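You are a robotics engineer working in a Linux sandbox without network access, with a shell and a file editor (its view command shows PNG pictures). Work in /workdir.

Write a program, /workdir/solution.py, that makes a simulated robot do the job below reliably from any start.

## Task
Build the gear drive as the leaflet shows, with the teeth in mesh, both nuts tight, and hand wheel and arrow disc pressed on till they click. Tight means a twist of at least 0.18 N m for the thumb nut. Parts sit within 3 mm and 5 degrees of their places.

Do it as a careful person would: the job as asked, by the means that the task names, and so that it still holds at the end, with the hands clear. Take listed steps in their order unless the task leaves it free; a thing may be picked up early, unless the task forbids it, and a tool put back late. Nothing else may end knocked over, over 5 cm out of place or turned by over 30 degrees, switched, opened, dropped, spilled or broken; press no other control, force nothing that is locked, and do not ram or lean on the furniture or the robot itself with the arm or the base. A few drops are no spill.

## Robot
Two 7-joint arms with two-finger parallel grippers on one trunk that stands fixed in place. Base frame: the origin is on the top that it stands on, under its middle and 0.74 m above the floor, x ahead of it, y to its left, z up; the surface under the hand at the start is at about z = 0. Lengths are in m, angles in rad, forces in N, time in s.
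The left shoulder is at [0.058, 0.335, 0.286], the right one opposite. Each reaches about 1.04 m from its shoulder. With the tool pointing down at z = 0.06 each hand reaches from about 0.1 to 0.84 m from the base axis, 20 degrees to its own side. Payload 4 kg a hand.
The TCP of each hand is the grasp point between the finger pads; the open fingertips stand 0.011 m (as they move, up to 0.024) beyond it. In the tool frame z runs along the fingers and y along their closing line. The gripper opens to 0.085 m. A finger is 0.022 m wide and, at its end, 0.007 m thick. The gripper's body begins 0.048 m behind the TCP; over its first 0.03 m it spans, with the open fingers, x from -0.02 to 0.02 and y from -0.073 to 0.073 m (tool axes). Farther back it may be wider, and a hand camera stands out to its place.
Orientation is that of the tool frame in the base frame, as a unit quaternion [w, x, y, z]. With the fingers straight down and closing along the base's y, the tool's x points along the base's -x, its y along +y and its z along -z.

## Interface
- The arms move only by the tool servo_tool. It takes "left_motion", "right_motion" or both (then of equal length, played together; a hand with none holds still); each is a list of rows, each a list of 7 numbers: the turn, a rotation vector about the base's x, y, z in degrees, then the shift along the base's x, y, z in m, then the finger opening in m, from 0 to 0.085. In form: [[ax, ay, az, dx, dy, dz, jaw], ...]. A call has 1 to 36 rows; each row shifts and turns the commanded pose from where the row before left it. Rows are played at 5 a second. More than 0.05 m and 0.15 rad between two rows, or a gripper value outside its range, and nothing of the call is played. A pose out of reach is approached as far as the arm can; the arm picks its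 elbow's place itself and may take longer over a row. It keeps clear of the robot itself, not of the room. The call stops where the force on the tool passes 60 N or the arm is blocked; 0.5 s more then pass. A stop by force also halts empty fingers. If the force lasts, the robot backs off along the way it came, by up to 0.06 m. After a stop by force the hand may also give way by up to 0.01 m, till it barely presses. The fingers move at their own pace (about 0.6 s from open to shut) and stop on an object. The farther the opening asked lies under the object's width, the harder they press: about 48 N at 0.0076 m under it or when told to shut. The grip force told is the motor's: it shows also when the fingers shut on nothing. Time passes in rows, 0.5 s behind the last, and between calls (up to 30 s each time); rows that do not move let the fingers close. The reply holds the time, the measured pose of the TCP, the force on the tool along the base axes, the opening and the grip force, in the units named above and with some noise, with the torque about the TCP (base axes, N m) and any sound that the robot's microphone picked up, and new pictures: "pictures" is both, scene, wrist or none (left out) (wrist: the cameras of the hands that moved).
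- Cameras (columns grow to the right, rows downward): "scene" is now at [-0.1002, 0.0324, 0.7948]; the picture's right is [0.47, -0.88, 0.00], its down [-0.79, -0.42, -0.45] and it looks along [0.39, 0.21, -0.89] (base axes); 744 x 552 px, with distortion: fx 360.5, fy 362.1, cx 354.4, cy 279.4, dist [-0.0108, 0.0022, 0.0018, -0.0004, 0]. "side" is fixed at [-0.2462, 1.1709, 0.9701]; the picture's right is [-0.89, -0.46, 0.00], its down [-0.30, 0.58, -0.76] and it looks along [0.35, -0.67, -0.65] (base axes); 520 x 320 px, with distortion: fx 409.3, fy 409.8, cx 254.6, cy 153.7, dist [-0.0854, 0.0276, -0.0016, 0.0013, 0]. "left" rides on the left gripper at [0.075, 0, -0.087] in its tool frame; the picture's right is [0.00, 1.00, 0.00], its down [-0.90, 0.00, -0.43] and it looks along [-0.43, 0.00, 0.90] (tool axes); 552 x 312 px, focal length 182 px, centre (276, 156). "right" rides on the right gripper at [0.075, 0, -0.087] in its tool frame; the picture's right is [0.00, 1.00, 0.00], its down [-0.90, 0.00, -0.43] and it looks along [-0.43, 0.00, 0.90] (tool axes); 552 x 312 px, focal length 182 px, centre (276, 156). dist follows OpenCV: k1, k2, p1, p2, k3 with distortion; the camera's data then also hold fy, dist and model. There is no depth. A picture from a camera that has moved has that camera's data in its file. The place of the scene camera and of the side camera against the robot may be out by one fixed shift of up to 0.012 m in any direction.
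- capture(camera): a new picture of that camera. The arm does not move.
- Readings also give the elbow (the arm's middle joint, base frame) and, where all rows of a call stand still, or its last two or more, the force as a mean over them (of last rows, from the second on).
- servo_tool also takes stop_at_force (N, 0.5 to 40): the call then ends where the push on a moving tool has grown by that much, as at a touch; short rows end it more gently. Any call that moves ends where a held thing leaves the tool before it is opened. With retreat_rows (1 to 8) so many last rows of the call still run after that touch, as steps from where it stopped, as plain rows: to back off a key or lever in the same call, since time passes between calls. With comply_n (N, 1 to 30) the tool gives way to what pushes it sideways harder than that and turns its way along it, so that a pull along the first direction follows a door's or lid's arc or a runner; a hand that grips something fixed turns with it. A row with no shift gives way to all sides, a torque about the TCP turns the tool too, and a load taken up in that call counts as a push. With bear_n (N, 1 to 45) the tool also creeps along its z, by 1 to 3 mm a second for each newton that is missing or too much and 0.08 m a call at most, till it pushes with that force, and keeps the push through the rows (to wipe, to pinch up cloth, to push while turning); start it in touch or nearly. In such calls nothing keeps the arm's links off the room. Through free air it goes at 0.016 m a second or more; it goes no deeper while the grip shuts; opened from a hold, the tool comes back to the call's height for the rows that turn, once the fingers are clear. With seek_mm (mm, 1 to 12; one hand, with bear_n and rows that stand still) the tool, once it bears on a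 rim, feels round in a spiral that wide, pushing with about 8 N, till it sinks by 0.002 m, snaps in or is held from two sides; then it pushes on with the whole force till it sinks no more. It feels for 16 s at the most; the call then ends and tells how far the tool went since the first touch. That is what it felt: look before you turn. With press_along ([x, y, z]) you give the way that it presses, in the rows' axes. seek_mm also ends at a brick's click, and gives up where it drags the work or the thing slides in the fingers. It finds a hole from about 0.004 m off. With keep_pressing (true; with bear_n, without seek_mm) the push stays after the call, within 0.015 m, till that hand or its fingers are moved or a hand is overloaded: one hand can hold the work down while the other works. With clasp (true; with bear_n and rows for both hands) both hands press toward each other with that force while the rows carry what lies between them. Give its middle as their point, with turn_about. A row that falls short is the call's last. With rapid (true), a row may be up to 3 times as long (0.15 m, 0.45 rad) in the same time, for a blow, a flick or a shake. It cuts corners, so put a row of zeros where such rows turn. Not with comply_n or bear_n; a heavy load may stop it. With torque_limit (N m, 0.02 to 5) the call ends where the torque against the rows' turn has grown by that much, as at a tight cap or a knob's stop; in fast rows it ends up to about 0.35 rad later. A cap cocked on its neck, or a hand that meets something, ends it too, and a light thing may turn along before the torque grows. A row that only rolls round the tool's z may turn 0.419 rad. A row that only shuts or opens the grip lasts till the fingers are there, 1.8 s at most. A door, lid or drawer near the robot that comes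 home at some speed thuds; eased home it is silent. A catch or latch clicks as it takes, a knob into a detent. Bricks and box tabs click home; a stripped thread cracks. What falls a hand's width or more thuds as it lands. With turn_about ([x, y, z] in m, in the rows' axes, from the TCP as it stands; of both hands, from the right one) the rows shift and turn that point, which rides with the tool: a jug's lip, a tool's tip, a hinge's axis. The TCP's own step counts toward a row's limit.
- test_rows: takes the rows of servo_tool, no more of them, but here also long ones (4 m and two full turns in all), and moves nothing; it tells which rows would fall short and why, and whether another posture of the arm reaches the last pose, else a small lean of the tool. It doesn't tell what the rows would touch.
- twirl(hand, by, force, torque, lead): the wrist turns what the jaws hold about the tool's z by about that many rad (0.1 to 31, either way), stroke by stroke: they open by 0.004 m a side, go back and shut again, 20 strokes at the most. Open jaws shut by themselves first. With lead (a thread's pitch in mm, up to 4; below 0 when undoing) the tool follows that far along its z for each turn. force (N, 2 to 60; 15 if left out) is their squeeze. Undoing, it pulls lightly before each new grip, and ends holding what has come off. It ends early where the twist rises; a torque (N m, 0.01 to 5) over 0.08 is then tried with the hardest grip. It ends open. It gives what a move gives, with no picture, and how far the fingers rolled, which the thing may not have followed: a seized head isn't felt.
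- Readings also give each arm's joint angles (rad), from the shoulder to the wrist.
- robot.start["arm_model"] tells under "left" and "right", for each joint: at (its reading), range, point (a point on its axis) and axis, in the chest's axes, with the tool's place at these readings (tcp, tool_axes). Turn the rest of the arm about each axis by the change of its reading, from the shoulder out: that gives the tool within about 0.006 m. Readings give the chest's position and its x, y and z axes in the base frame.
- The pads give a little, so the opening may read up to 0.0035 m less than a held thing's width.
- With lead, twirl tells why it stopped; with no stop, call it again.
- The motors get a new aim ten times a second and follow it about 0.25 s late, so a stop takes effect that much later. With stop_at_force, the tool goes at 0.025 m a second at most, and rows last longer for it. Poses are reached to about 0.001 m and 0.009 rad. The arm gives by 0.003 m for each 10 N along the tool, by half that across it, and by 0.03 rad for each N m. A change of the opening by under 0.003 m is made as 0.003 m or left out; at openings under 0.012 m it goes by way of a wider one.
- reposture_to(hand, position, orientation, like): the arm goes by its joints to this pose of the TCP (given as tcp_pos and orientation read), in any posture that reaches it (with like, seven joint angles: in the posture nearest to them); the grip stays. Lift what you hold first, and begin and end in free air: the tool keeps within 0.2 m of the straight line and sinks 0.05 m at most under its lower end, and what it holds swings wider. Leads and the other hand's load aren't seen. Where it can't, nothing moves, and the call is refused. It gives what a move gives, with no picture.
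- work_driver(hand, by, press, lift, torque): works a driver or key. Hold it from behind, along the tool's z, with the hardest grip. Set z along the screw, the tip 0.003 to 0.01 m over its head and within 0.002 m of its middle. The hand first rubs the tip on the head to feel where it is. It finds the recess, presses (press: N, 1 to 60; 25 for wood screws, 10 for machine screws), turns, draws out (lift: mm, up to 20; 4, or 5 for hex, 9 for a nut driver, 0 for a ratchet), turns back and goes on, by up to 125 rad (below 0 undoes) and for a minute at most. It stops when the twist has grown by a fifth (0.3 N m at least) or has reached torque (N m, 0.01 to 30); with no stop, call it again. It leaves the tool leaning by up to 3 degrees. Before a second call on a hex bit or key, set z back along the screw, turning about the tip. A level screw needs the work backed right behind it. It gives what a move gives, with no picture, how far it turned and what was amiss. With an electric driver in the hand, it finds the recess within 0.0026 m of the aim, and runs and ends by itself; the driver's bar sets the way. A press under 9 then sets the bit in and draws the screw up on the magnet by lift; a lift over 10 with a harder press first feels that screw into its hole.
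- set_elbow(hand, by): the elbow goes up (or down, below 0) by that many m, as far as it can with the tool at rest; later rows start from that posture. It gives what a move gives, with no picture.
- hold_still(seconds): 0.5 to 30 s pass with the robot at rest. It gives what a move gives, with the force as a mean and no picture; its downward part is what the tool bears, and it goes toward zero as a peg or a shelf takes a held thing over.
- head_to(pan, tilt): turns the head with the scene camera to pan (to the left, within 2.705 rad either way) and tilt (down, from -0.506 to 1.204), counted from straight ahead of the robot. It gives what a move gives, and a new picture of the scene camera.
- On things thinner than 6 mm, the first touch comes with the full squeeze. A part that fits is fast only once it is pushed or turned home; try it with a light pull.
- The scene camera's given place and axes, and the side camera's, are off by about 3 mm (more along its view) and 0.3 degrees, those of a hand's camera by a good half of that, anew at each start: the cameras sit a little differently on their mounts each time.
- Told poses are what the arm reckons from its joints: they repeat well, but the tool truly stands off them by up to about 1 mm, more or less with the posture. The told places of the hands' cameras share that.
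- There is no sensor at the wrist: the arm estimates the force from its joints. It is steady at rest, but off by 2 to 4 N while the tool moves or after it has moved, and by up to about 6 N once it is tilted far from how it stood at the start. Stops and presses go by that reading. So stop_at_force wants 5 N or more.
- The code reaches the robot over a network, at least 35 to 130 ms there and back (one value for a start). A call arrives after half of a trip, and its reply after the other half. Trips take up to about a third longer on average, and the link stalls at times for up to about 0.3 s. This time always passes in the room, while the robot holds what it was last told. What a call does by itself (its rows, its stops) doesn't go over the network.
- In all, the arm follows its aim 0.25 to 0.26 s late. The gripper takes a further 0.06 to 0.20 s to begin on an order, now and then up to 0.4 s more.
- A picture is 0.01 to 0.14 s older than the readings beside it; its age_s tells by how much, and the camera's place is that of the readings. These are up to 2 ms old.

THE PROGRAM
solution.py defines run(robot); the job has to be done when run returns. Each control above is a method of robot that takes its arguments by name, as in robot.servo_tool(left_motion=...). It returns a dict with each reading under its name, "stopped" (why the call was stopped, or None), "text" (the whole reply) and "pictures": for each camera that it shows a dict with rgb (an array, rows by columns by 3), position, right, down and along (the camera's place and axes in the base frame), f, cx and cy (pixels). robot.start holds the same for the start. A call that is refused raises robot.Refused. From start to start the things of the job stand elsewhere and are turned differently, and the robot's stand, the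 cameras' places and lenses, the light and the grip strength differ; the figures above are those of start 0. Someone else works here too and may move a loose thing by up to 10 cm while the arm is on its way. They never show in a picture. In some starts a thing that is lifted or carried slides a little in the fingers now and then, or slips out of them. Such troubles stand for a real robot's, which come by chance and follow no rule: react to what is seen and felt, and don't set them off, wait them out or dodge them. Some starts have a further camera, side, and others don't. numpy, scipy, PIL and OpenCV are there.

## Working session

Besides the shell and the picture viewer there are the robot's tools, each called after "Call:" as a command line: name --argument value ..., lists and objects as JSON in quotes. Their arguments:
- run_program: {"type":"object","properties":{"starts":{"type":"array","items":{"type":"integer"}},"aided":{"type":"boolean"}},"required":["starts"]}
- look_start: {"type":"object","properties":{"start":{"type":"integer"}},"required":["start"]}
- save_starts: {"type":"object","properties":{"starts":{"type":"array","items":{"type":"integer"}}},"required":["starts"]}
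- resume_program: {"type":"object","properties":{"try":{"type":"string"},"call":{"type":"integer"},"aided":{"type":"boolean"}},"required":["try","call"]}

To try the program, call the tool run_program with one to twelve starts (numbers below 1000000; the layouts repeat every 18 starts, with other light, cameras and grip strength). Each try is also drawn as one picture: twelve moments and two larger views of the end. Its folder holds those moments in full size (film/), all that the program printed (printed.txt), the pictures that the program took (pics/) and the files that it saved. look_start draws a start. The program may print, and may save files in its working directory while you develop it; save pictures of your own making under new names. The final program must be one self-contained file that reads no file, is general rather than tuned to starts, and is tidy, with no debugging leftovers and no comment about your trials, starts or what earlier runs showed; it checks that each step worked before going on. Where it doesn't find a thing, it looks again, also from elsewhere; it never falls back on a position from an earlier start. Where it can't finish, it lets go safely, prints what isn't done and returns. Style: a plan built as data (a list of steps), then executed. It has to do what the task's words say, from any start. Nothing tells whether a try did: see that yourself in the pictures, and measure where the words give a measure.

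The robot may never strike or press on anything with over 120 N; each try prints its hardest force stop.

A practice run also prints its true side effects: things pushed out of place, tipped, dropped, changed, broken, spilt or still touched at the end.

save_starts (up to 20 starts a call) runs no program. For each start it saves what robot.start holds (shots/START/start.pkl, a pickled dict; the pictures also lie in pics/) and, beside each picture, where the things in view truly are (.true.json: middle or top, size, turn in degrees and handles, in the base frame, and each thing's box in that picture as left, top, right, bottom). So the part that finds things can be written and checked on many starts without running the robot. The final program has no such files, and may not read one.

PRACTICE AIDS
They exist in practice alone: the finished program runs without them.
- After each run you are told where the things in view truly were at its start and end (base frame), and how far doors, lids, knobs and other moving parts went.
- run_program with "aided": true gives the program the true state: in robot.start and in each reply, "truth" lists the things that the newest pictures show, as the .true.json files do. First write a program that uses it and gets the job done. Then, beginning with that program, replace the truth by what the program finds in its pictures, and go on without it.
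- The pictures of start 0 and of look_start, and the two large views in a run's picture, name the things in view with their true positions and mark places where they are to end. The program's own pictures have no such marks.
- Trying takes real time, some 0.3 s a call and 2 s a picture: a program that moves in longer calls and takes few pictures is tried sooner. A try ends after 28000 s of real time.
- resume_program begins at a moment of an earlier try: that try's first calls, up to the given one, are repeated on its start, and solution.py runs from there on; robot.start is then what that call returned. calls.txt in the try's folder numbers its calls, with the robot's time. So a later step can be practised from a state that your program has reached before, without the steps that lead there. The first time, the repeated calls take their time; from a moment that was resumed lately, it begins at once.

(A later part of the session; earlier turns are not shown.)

View /workdir/tmp/sheet0.png

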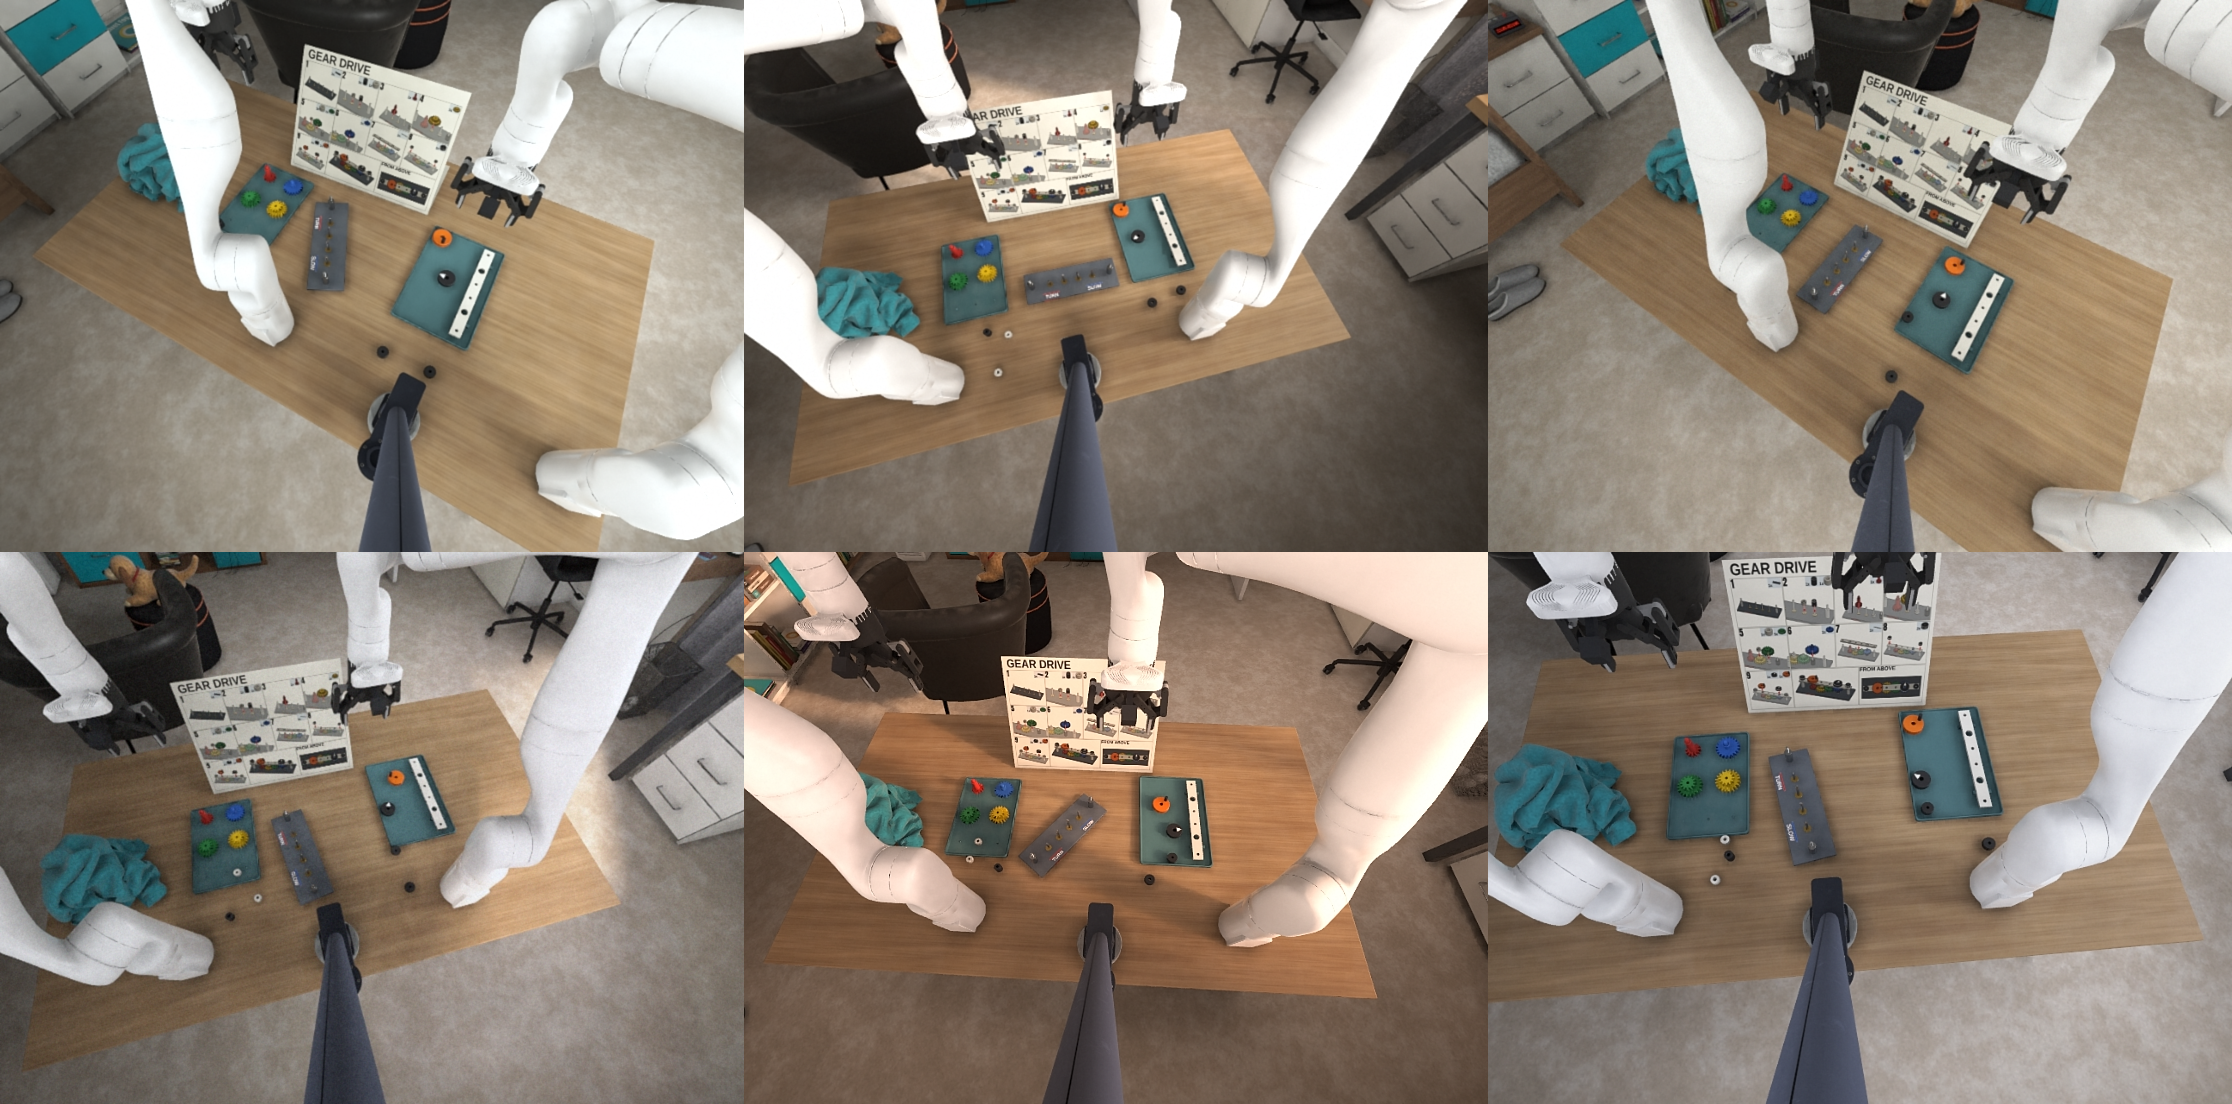

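View /workdir/tmp/sheet1.png

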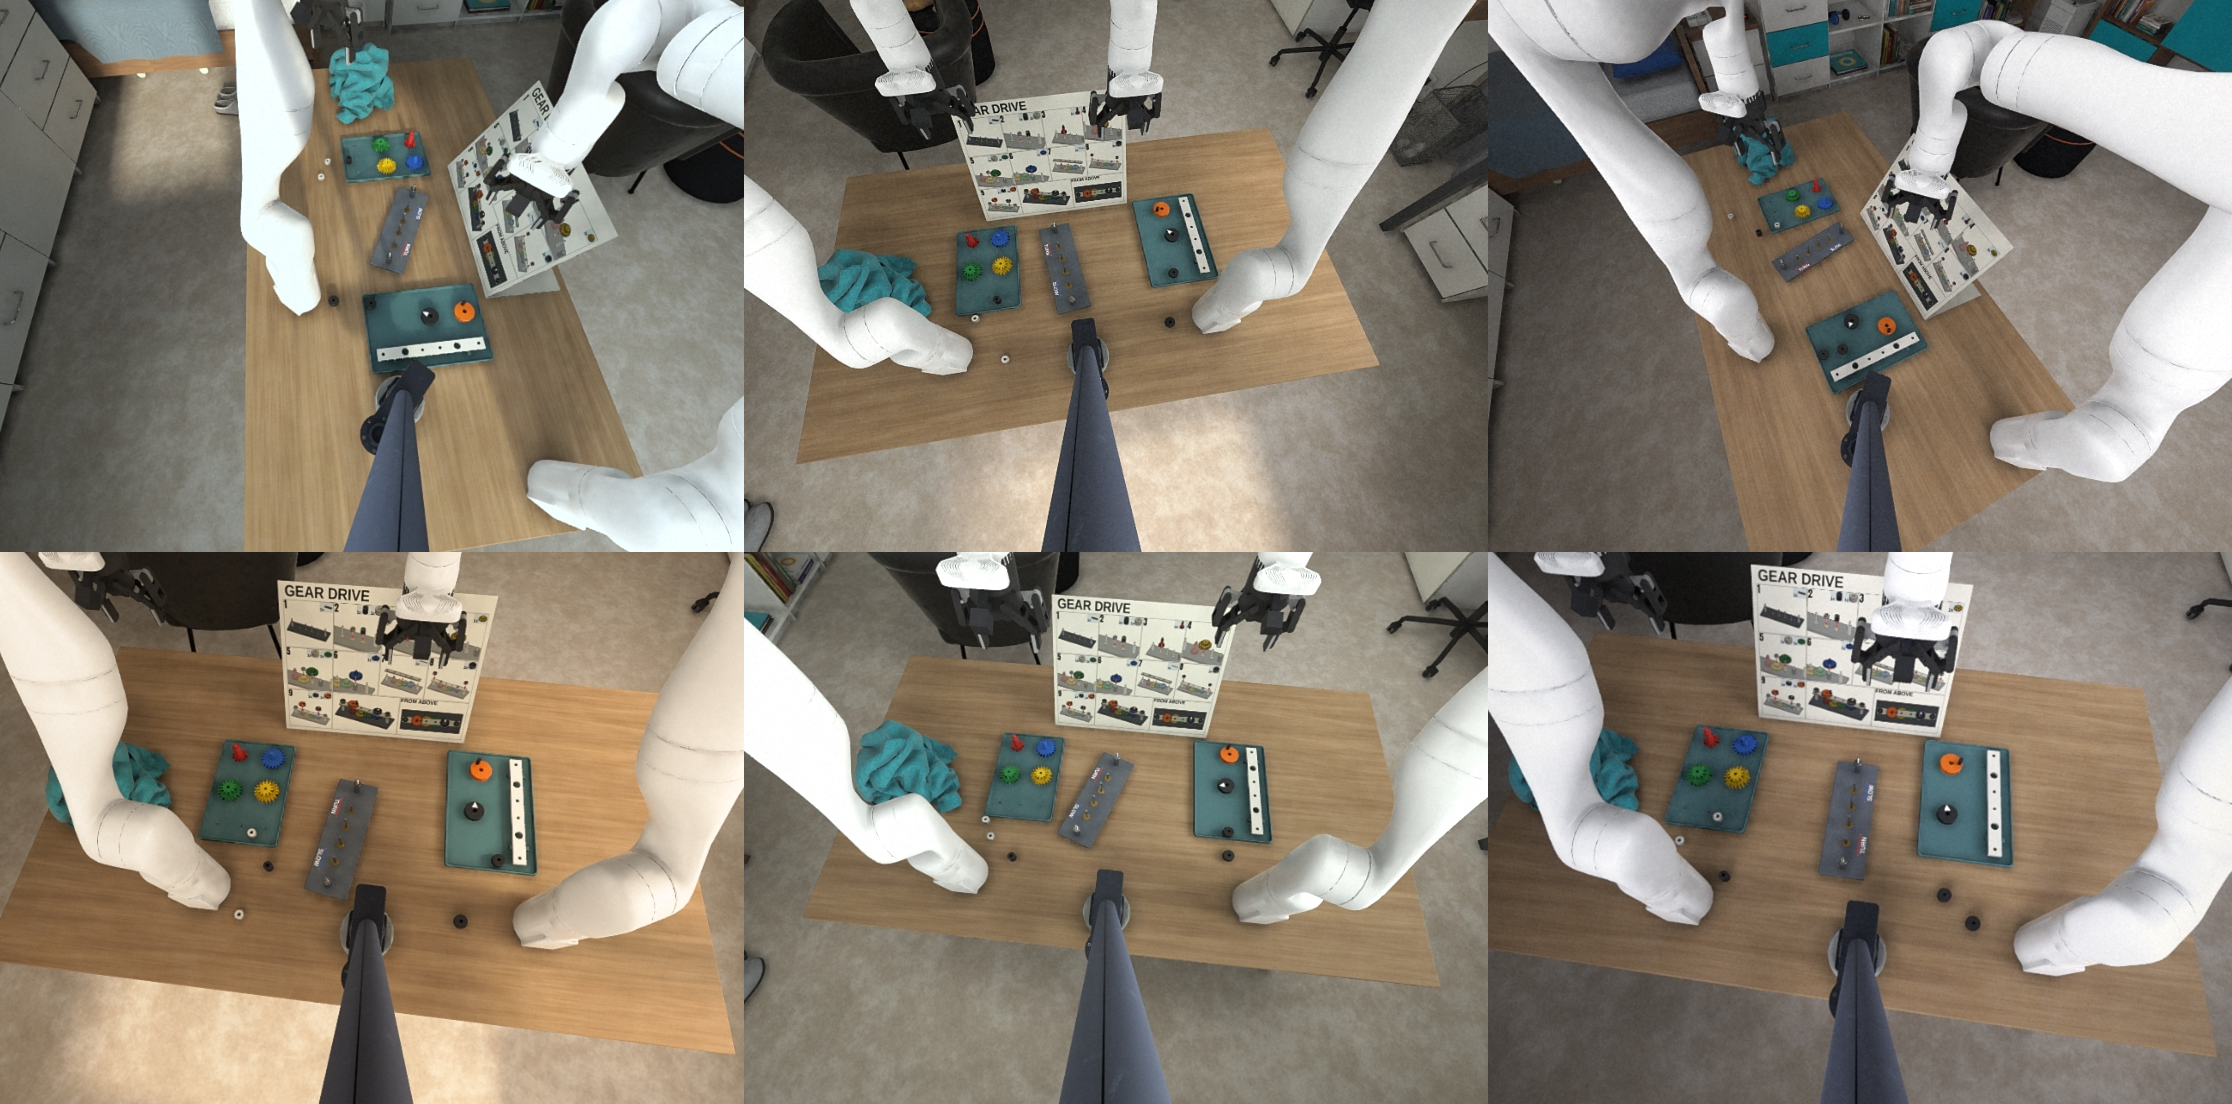

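View /workdir/tmp/sheet2.png

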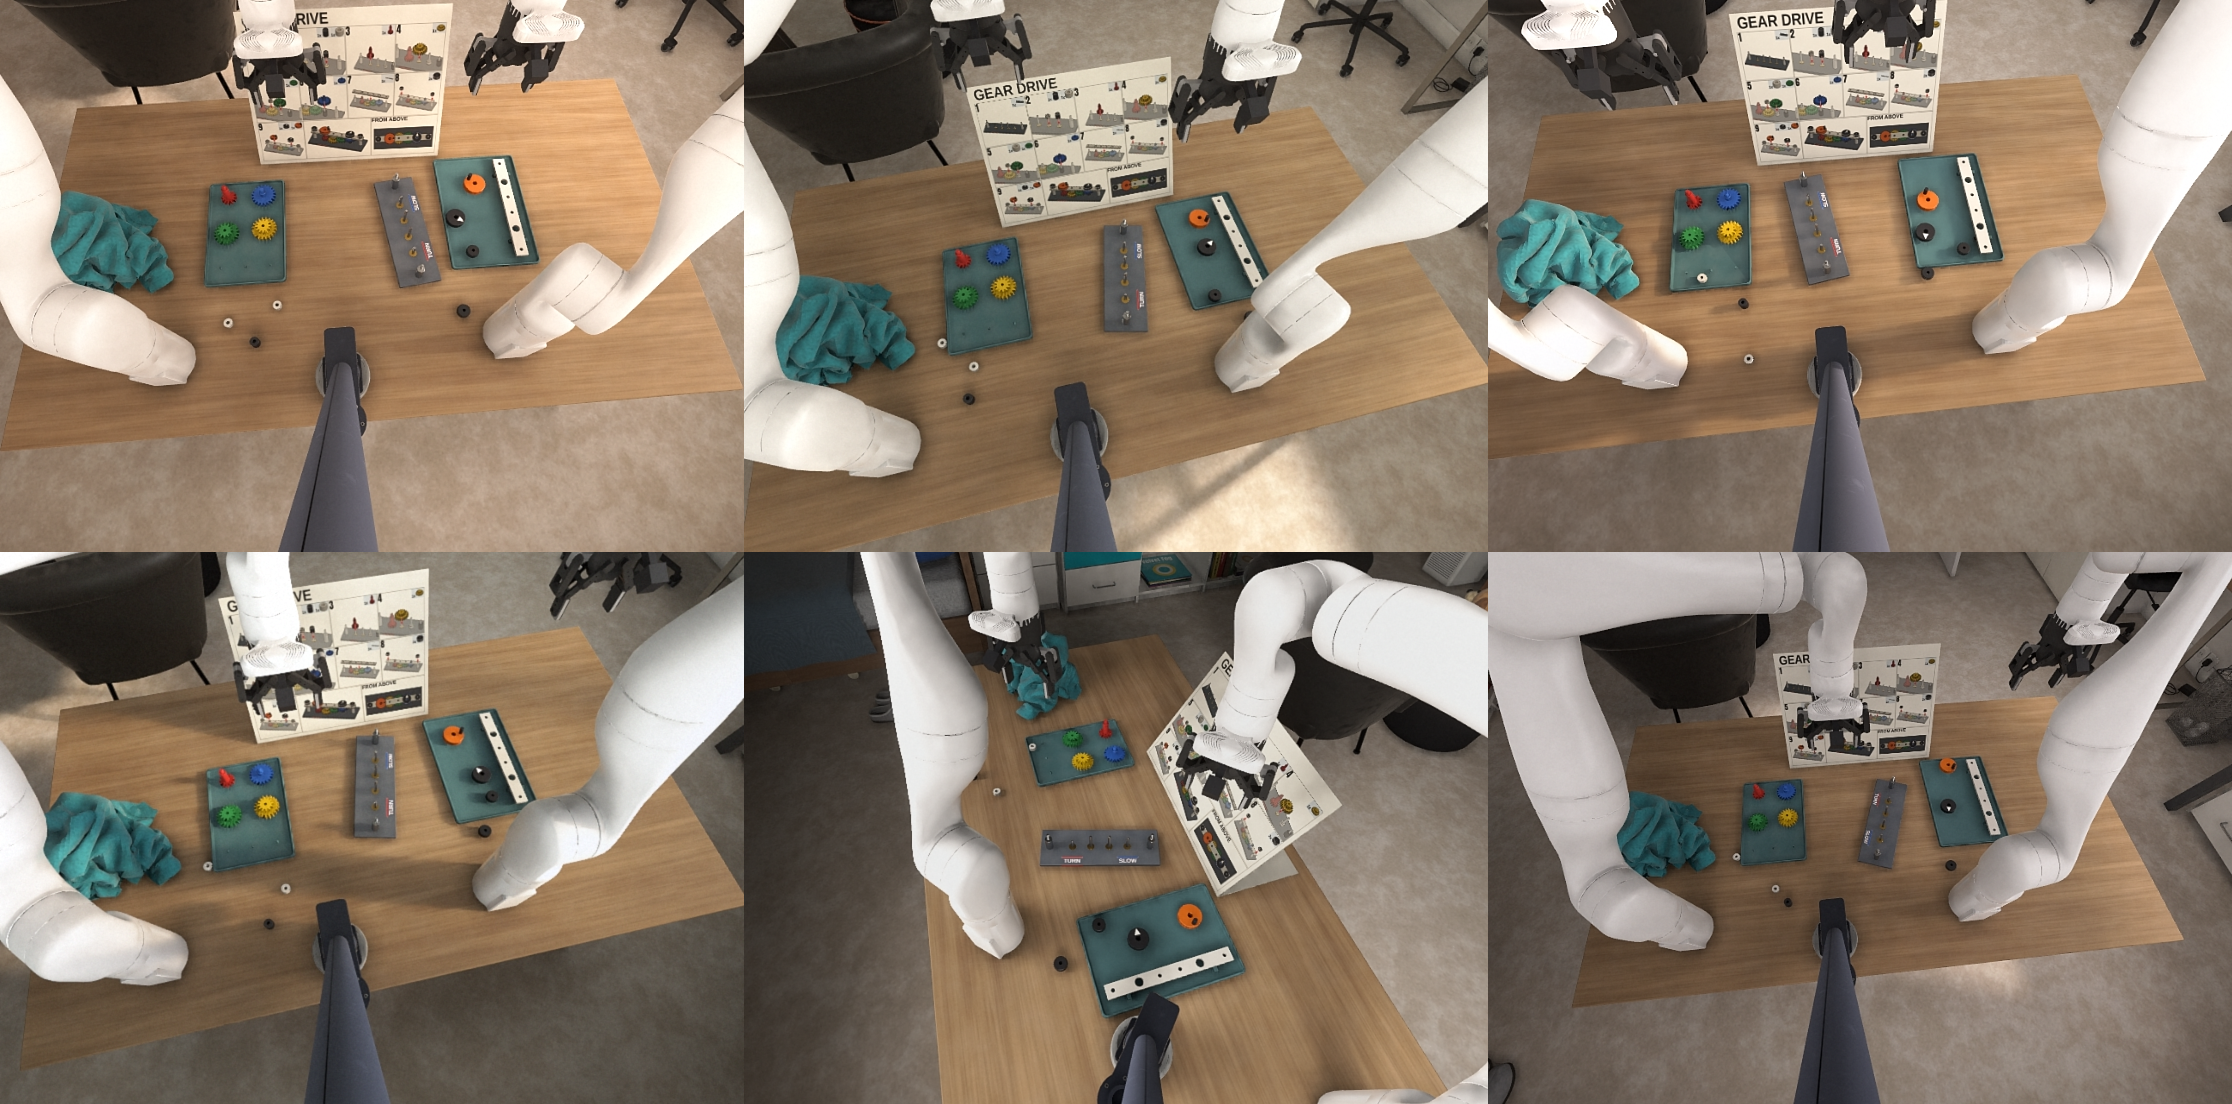

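```bash
cd /workdir; mkdir -p dev; cat > dev/base.py <<'E'
import numpy as np, cv2, pickle
from scipy.spatial.transform import Rotation as Rot
DOWN=np.diag([-1.,1.,-1.])
def Rz(a): return Rot.from_euler('z',a).as_matrix()
def Ry(a): return Rot.from_euler('y',a).as_matrix()
CAMP=np.array([0.075,0,-0.087]); CAMA=np.array([-0.432,0,0.902])
class Rig:
    def __init__(s,robot):
        s.r=robot; s.last=dict(robot.start); s.jaw={h:min(0.085,s.last[h+'_width']) for h in('left','right')}; s.n=0
    def upd(s,d):
        s.last.update(d); return d
    def pose(s,h):
        q=s.last[h+'_orientation']
        return np.array(s.last[h+'_tcp_pos'],float),Rot.from_quat([q[1],q[2],q[3],q[0]]).as_matrix()
    def rows(s,h,p=None,R=None,jaw=None,step=0.04,astep=0.13):
        p0,R0=s.pose(h)
        d=np.zeros(3) if p is None else np.array(p)-p0
        rv=np.zeros(3) if R is None else Rot.from_matrix(R@R0.T).as_rotvec()
        if jaw is not None: s.jaw[h]=jaw
        n=int(max(1,np.ceil(np.linalg.norm(d)/step),np.ceil(np.linalg.norm(rv)/astep)))
        return [[*map(float,np.degrees(rv)/n),*map(float,d/n),s.jaw[h]]]*n
    def servo(s,h,rows,**k):
        for i in range(0,len(rows),36):
            d=s.upd(s.r.servo_tool(**{h+'_motion':rows[i:i+36]},**k))
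            if d['stopped']: print('STOP',d['stopped']); break
        return d
    def move(s,h,p=None,R=None,jaw=None,step=0.04,**k):
        return s.servo(h,s.rows(h,p,R,jaw,step),**k)
    def snap(s,h,name):
        d=s.upd(s.r.capture(camera=h)); pic=d['pictures'][h]
        pickle.dump((pic,{k:v for k,v in s.last.items() if k!='pictures'}),open(f'{name}.pkl','wb'))
        return pic
    def view(s,h,target,dist,tilt,yaw=0):
        R=Rz(yaw)@Ry(-tilt)@DOWN
        p=np.array(target)-R@(CAMP+CAMA*dist)
        return s.move(h,p,R)
E
cat dev/base.py > solution.py; cat >> solution.py <<'E'
def run(robot):
    g=Rig(robot)
    print([a for a in dir(robot) if not a.startswith('_')])
    d=g.move('right',[0.35,-0.45,0.3])
    print(d['text']); print(list(d))
    a=np.radians(35)
    k=0
    for u in (0.25,0.155,0.06):
        for y in (0.075,-0.13) if k%4==0 else (-0.13,0.075):
            t=[0.504+u*np.sin(a),y,u*np.cos(a)]
            d=g.view('left',t,0.17,np.radians(29))
            print(g.pose('left')[0])
            g.snap('left',f'leaf{k}'); k+=1
    d=robot.capture(camera='left'); print(d['text'],list(d)); print(d.get('truth'))
E
```

```text
(no output)
```

Call:
run_program --starts '[1]' --aided true

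```text
start 1: the program ran to its end; ended at 12 s after 14 calls; force stops 0; side effects: none; picture: runs/003_start1/film.png
truly, at the start (base frame, m): gear drive bed middle [0.253, -0.028, 0.031], turned -91.0 degrees; red pinion middle [0.415, 0.28, 0.03], turned -90.0 degrees; yellow double gear middle [0.33, 0.2, 0.015], turned -90.0 degrees; green double gear middle [0.325, 0.282, 0.015], turned -90.0 degrees; blue gear middle [0.415, 0.202, 0.02], turned -90.0 degrees; short spacer middle [0.141, 0.163, 0.005], turned -114.0 degrees; short spacer middle [0.052, 0.199, 0.005], turned -53.0 degrees; tall spacer middle [0.159, 0.215, 0.01], turned 15.0 degrees; bridge bar middle [0.345, -0.346, 0.016], turned 0.0 degrees; thumb nut middle [0.136, -0.23, 0.008], turned 148.0 degrees; thumb nut middle [0.152, -0.319, 0.008], turned -85.0 degrees; orange hand wheel middle [0.449, -0.227, 0.02], turned -51.0 degrees; black arrow disc middle [0.345, -0.252, 0.011], turned 29.0 degrees; fittings tray middle [0.345, -0.29, 0.007], turned -90.0 degrees; gear drive leaflet middle [0.6, -0.028, 0.133], turned -91.0 degrees; gear tray middle [0.33, 0.24, 0.006], turned -90.0 degrees
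truly, at the end (base frame, m): gear drive bed middle [0.253, -0.028, 0.031], turned -91.0 degrees; red pinion middle [0.415, 0.28, 0.03], turned -90.0 degrees; yellow double gear middle [0.33, 0.2, 0.015], turned -90.0 degrees; green double gear middle [0.325, 0.282, 0.015], turned -90.0 degrees; blue gear middle [0.415, 0.202, 0.02], turned -90.0 degrees; short spacer middle [0.141, 0.163, 0.005], turned -114.0 degrees; short spacer middle [0.052, 0.199, 0.005], turned -53.0 degrees; tall spacer middle [0.159, 0.215, 0.01], turned 15.0 degrees; bridge bar middle [0.345, -0.346, 0.016], turned 0.0 degrees; thumb nut middle [0.136, -0.23, 0.008], turned 148.0 degrees; thumb nut middle [0.152, -0.319, 0.008], turned -85.0 degrees; orange hand wheel middle [0.449, -0.227, 0.02], turned -51.0 degrees; black arrow disc middle [0.345, -0.252, 0.011], turned 29.0 degrees; gear drive leaflet middle [0.6, -0.028, 0.133], turned -91.0 degrees; fittings tray middle [0.345, -0.29, 0.007], turned -90.0 degrees; gear tray middle [0.33, 0.24, 0.006], turned -90.0 degrees
es']
[0.6165 0.0747 0.264 ]
[ 0.6167 -0.1299  0.2631]
[ 0.5619 -0.1295  0.186 ]
[0.561  0.0753 0.1861]
[0.5091 0.0749 0.1077]
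[ 0.5072 -0.1302  0.1071]
taken ['stopped', 'text', 'taken', 'truth', 'pictures']
[{'name': 'gear drive bed', 'centre': [0.253, -0.028, 0.031], 'size': [0.26, 0.09, 0.061], 'yaw': -91.0, 'tilt': 0, 'foot_top_z': [0.0, 0.061]}, {'name': 'red pinion', 'centre': [0.415, 0.28, 0.03], 'size': [0.034, 0.034, 0.049], 'yaw': -90.0, 'tilt': 0, 'foot_top_z': [0.005, 0.054]}, {'name': 'yellow double gear', 'centre': [0.33, 0.2, 0.015], 'size': [0.054, 0.054, 0.019], 'yaw': -90.0, 'tilt': 0, 'foot_top_z': [0.005, 0.024]}, {'name': 'green double gear', 'centre': [0.325, 0.282, 0.015], 'size': [0.054, 0.054, 0.019], 'yaw': -90.0, 'tilt': 0, 'foot_top_z': [0.005, 0.024]}, {'name': 'blue gear', 'centre': [0.415, 0.202, 0.02], 'size': [0.054, 0.054, 0.029], 'yaw': -90.0, 'tilt': 0, 'foot_top_z': [0.005, 0.034]}, {'name': 'short spacer', 'centre': [0.141, 0.163, 0.005], 'size': [0.018, 0.018, 0.01], 'yaw': -114.0, 'tilt': 0, 'foot_top_z': [0.0, 0.01]}, {'name': 'short spacer', 'centre': [0.052, 0.199, 0.005], 'size': [0.018, 0.018, 0.01], 'yaw': -53.0, 'tilt': 0, 'foot_top_z': [0.0, 0.01]}, {'name': 'tall spacer', 'centre': [0.159, 0.215, 0.01], 'size': [0.018, 0.018, 0.02], 'yaw': 15.0, 'tilt': 0, 'foot_top_z': [0.0, 0.02]}, {'name': 'bridge bar', 'centre': [0.345, -0.346, 0.016], 'size': [0.246, 0.026, 0.006], 'yaw': 0.0, 'tilt': 0, 'foot_top_z': [0.013, 0.019]}, {'name': 'thumb nut', 'centre': [0.136, -0.23, 0.008], 'size': [0.026, 0.026, 0.015], 'yaw': 148.0, 'tilt': 0, 'foot_top_z': [0.0, 0.015]}, {'name': 'thumb nut', 'centre': [0.152, -0.319, 0.008], 'size': [0.026, 0.026, 0.015], 'yaw': -85.0, 'tilt': 0, 'foot_top_z': [0.0, 0.015]}, {'name': 'orange hand wheel', 'centre': [0.449, -0.227, 0.02], 'size': [0.048, 0.048, 0.03], 'yaw': -51.0, 'tilt': 0, 'foot_top_z': [0.005, 0.035]}, {'name':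 'black arrow disc', 'centre': [0.345, -0.252, 0.011], 'size': [0.042, 0.042, 0.012], 'yaw': 29.0, 'tilt': 0, 'foot_top_z': [0.005, 0.017]}, {'name': 'gear drive leaflet', 'centre': [0.6, -0.028, 0.133], 'size': [0.42, 0.193, 0.265], 'yaw': -91.0, 'tilt': 0, 'foot_top_z': [0.0, 0.265]}, {'name': 'fittings tray', 'centre': [0.345, -0.29, 0.007], 'size': [0.19, 0.28, 0.013], 'yaw': -90.0, 'tilt': 0, 'foot_top_z': [0.0, 0.013]}, {'name': 'gear tray', 'centre': [0.33, 0.24, 0.006], 'size': [0.17, 0.25, 0.012], 'yaw': -90.0, 'tilt': 0, 'foot_top_z': [0.0, 0.012]}]
```

```bash
cd /workdir; ls -R runs/003_start1; head -c 2500 runs/003_start1/printed.txt; cat runs/003_start1/calls.txt | cut -c1-200; cat > dev/mont.py <<'E'
import sys,cv2,numpy as np
# mont.py out cols scale rot files...
out,cols,sc,rot=sys.argv[1],int(sys.argv[2]),float(sys.argv[3]),int(sys.argv[4])
ims=[]
for f in sys.argv[5:]:
    crop=None
    if ':' in f: f,c=f.split(':'); crop=list(map(int,c.split(',')))
    im=cv2.imread(f)
    if crop: im=im[crop[1]:crop[3],crop[0]:crop[2]]
    if rot: im=im[::-1,::-1]
    im=cv2.resize(im,None,fx=sc,fy=sc,interpolation=cv2.INTER_CUBIC)
    cv2.putText(im,f.split('/')[-1][:-4],(3,12),0,0.45,(0,255,255),1)
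    ims.append(im)
h=max(i.shape[0] for i in ims); w=max(i.shape[1] for i in ims)
W=np.zeros((h*((len(ims)+cols-1)//cols),w*cols,3),np.uint8)
for k,i in enumerate(ims): W[k//cols*h:k//cols*h+i.shape[0],k%cols*w:k%cols*w+i.shape[1]]=i
cv2.imwrite(out,W)
E
python3 dev/mont.py tmp/m.png 2 1.8 1 runs/003_start1/pics/*left.png
```

```text
runs/003_start1:
calls.txt
film
film.png
leaf0.pkl
leaf1.pkl
leaf2.pkl
leaf3.pkl
leaf4.pkl
leaf5.pkl
pics
printed.txt
solution.py

runs/003_start1/film:
00_0s.png
01_0s.png
02_5s.png
03_5s.png
04_5s.png
05_5s.png
06_10s.png
07_10s.png
08_10s.png
09_10s.png
10_12s.png
11_12s.png

runs/003_start1/pics:
000_left.json
000_left.png
000_right.json
000_right.png
000_scene.json
000_scene.png
000_side.json
000_side.png
003_left.json
003_left.png
006_left.json
006_left.png
008_left.json
008_left.png
010_left.json
010_left.png
013_left.json
013_left.png
015_left.json
015_left.png
016_left.json
016_left.png
['Refused', 'start']
time_s: 1.8
left_tcp_pos: [0.4421, 0.1252, 0.2786]
left_orientation: [-0.002, 0.0, 1.0, 0.0]
left_force: [0.0, -0.1, -0.1]
left_wrist_torque: [0.01, 0.0, 0.0]
left_width: 0.0853
left_finger_force: 0.0
left_joint angles: [0.119, 0.377, -0.531, 1.541, 0.194, 1.279, 2.468]
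left_elbow: [0.212, 0.3179, 0.6781]
right_tcp_pos: [0.3497, -0.4494, 0.3009]
right_orientation: [0.003, -0.001, 1.0, 0.001]
right_force: [-0.2, 0.1, 0.2]
right_wrist_torque: [0.07, -0.11, 0.13]
right_width: 0.0853
right_finger_force: 0.0
right_joint angles: [-1.607, 0.384, -1.593, 1.824, 0.393, 1.34, 3.063]
right_elbow: [0.043, -0.481, 0.6779]
right joints allow a turn about the tool's z of: [6.283, -0.873]
chest position: [-0.0, -0.0, 0.2859]
chest axes: [[1.0, 0.0, 0.0], [0.0, 1.0, 0.0], [0.0, 0.0, 1.0]]
head pan, tilt: [-0.243, 1.152]
['stopped', 'text', 'time_s', 'left_tcp_pos', 'left_orientation', 'left_force', 'left_wrist_torque', 'left_width', 'left_finger_force', 'left_joint angles', 'left_elbow', 'right_tcp_pos', 'right_orientation', 'right_force', 'right_wrist_torque', 'right_width', 'right_finger_force', 'right_joint angles', 'right_elbow', "right joints allow a turn about the tool's z of", 'chest position', 'chest axes', 'head pan, tilt', 'truth', 'pictures']
[0.6165 0.0747 0.264 ]
[ 0.6167 -0.1299  0.2631]
[ 0.5619 -0.1295  0.186 ]
[0.561  0.0753 0.1861]
[0.5091 0.0749 0.1077]
[ 0.5072 -0.1302  0.1071]
taken ['stopped', 'text', 'taken', 'truth', 'pictures']
[{'name': 'gear drive bed', 'centre': [0.253, -0.028, 0.031], 'size': [0.26, 0.09, 0.061], 'yaw': -91.0, 'tilt': 0, 'foot_top_z': [0.0, 0.061]}, {'name': 'red pinion', 'centre': [0.415, 0.28, 0.03], 'size': [0.034, 0.034, 0.049], 'yaw': -90.0, 'tilt': 0, 'foot_top_z': [0.005, 0.054]}, {'name': 'yellow double gear', 'centre': [0.33, 0.2, 0.015], 'size': [0.054, 0.054, 0.019], 'yaw': -90.0, 'tilt': 0, 'foot_top_z': [0.005, 0.024]}, {'name': 'green double gear', 'centre': [0.325, 0.282, 0.015], 'size': [0.054, 0.054, 0.019], 'yaw': -90.0, 'tilt': 0, 'foot_top_z': [0.005, 0.024]}, {'name': 'blue gear', 'centre':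 [0.415, 0.202, 0.02], 'size': [0.054, 0.054, 0.029], 'yaw': -90.0, 'tilt': 0, 'foot_top_z': [0.005, 0.034]}, {'name': 'short spacer', 'centre': [0.141, 0.163, 0.005], 'size': [0.018, 0.018, 0.01], 'yaw': -114.0, 'tilt': 0, 'foot_top_z': [0.0, 0.01]}, {'name': 'short spacer', 'centre': [0.052, 0.199, 0.005], 'size': [0.018, 0.018, 0.01], 'yaw': -53.0, 'tilt': 0, 'foot_top_z': [0.0, 0.01]}, {'name': 't1 1.8 s servo_tool
2 3.6 s servo_tool
3 3.6 s capture
4 5.4 s servo_tool
5 5.4 s capture
6 6.8 s servo_tool
7 6.8 s capture
8 8.6 s servo_tool
9 8.6 s capture
10 10.5 s servo_tool
11 10.5 s capture
12 12.3 s servo_tool
13 12.3 s capture
14 12.4 s capture
```

View /workdir/tmp/m.png

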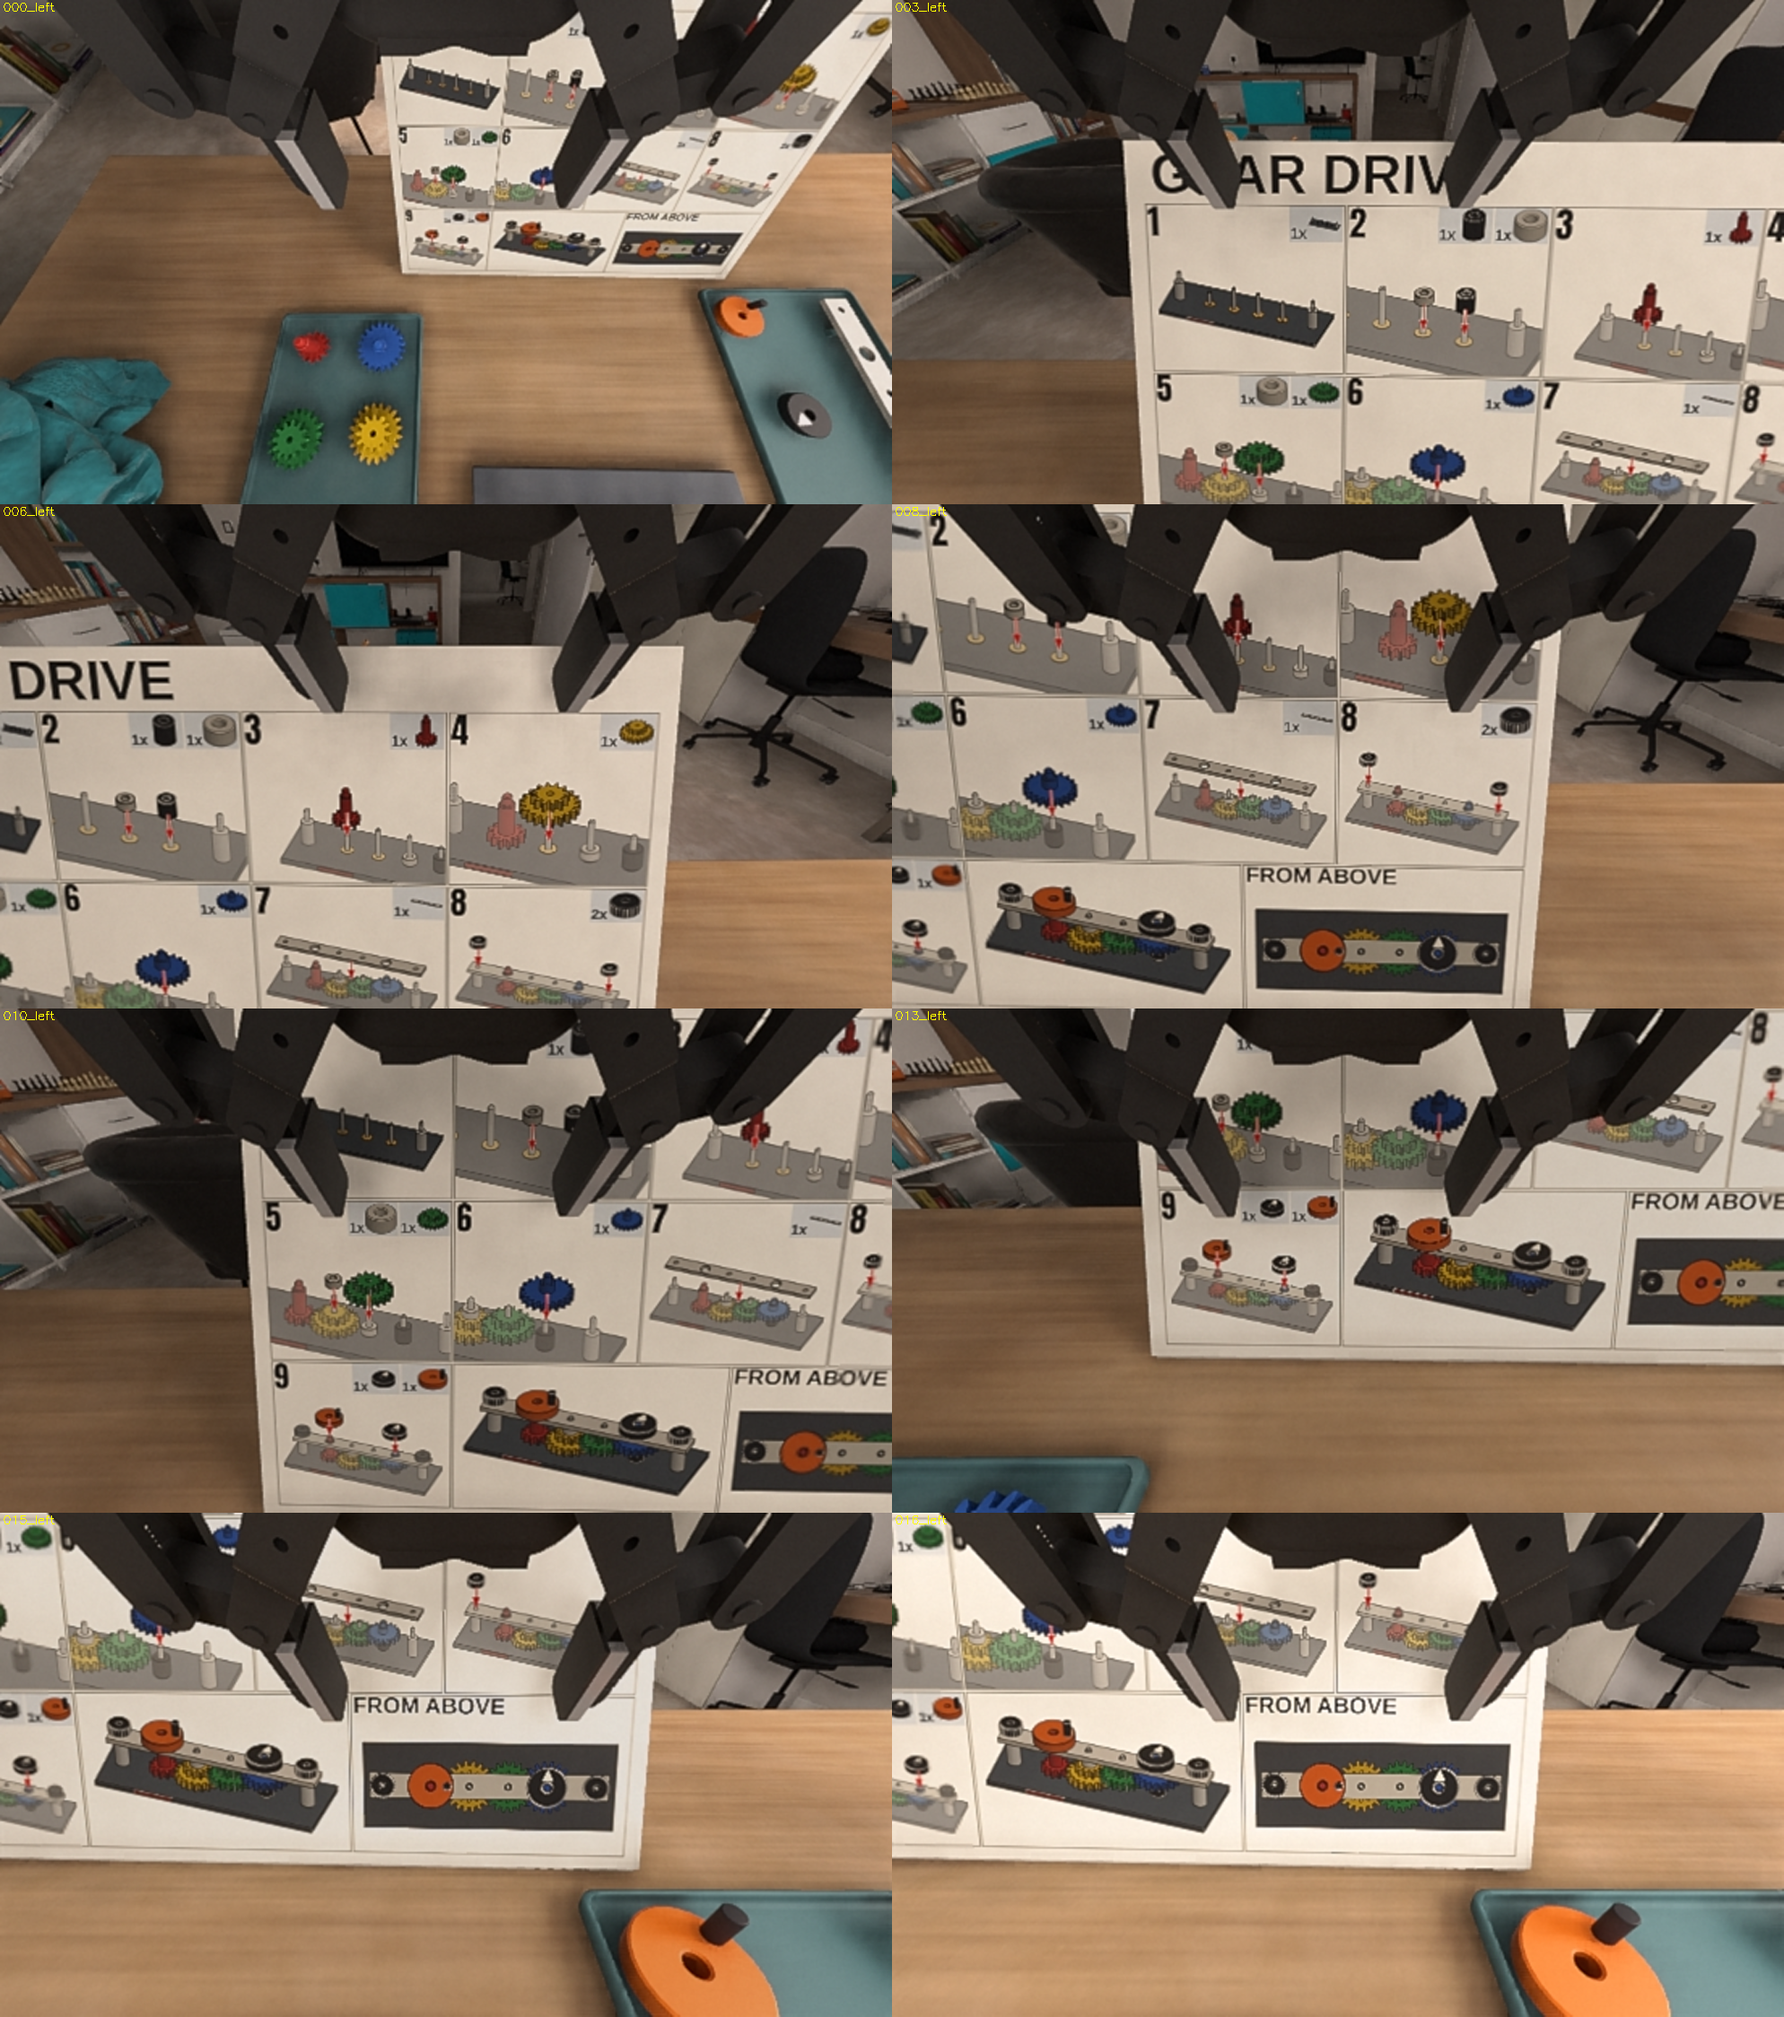

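```bash
cd /workdir; cat dev/base.py > solution.py; cat >> solution.py <<'E'
def run(robot):
    g=Rig(robot)
    r=np.radians
    k=0
    def shot(h,t,d,tilt,yaw=0):
        nonlocal k
        g.view(h,t,d,r(tilt),r(yaw)); g.servo(h,[[0,0,0,0,0,0,0.085]]); g.snap(h,f'p{k:02d}'); print(k,g.pose(h)[0],g.last[h+'_joint angles']); k+=1
    shot('right',[0.449,-0.227,0.015],0.17,0)
    g.move('right',[0.449,-0.227,0.045],DOWN); g.snap('right','wheel')
    g.move('right',[0.449,-0.227,0.1],DOWN)
    g.move('right',[0.345,-0.252,0.04],DOWN); g.snap('right','disc')
    g.move('right',[0.345,-0.3,0.12],DOWN)
    g.move('right',[0.345,-0.346,0.04],Rz(r(90))@DOWN); g.snap('right','bar')
    shot('right',[0.345,-0.346,0.019],0.14,-25.6,90)
    shot('right',[0.345,-0.346,0.019],0.17,30,90)
    g.move('right',[0.25,-0.2,0.15],Rz(r(90))@DOWN)
    g.move('right',[0.136,-0.23,0.1],Rz(r(90))@DOWN); print(g.last['text'])
    g.move('right',[0.136,-0.23,0.025],Rz(r(90))@DOWN); g.snap('right','nut'); print(g.last['text'])
    g.move('right',[0.136,-0.23,0.15],Rz(r(90))@DOWN)
    g.move('right',[0.35,-0.35,0.3],DOWN)
    shot('left',[0.37,0.24,0.02],0.17,-25.6)
    shot('left',[0.33,0.24,0.02],0.2,30)
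    g.move('left',[0.3,0.2,0.2],DOWN)
    shot('left',[0.253,-0.028,0.03],0.17,-25.6)
    shot('left',[0.253,-0.028,0.03],0.17,0)
    shot('left',[0.253,-0.028,0.03],0.2,20)
    g.move('left',[0.3,0.2,0.2],DOWN)
    shot('left',[0.37,0.28,0.03],0.17,40,-90)
    g.move('left',[0.3,0.3,0.2],DOWN)
E
```

```text
(no output)
```

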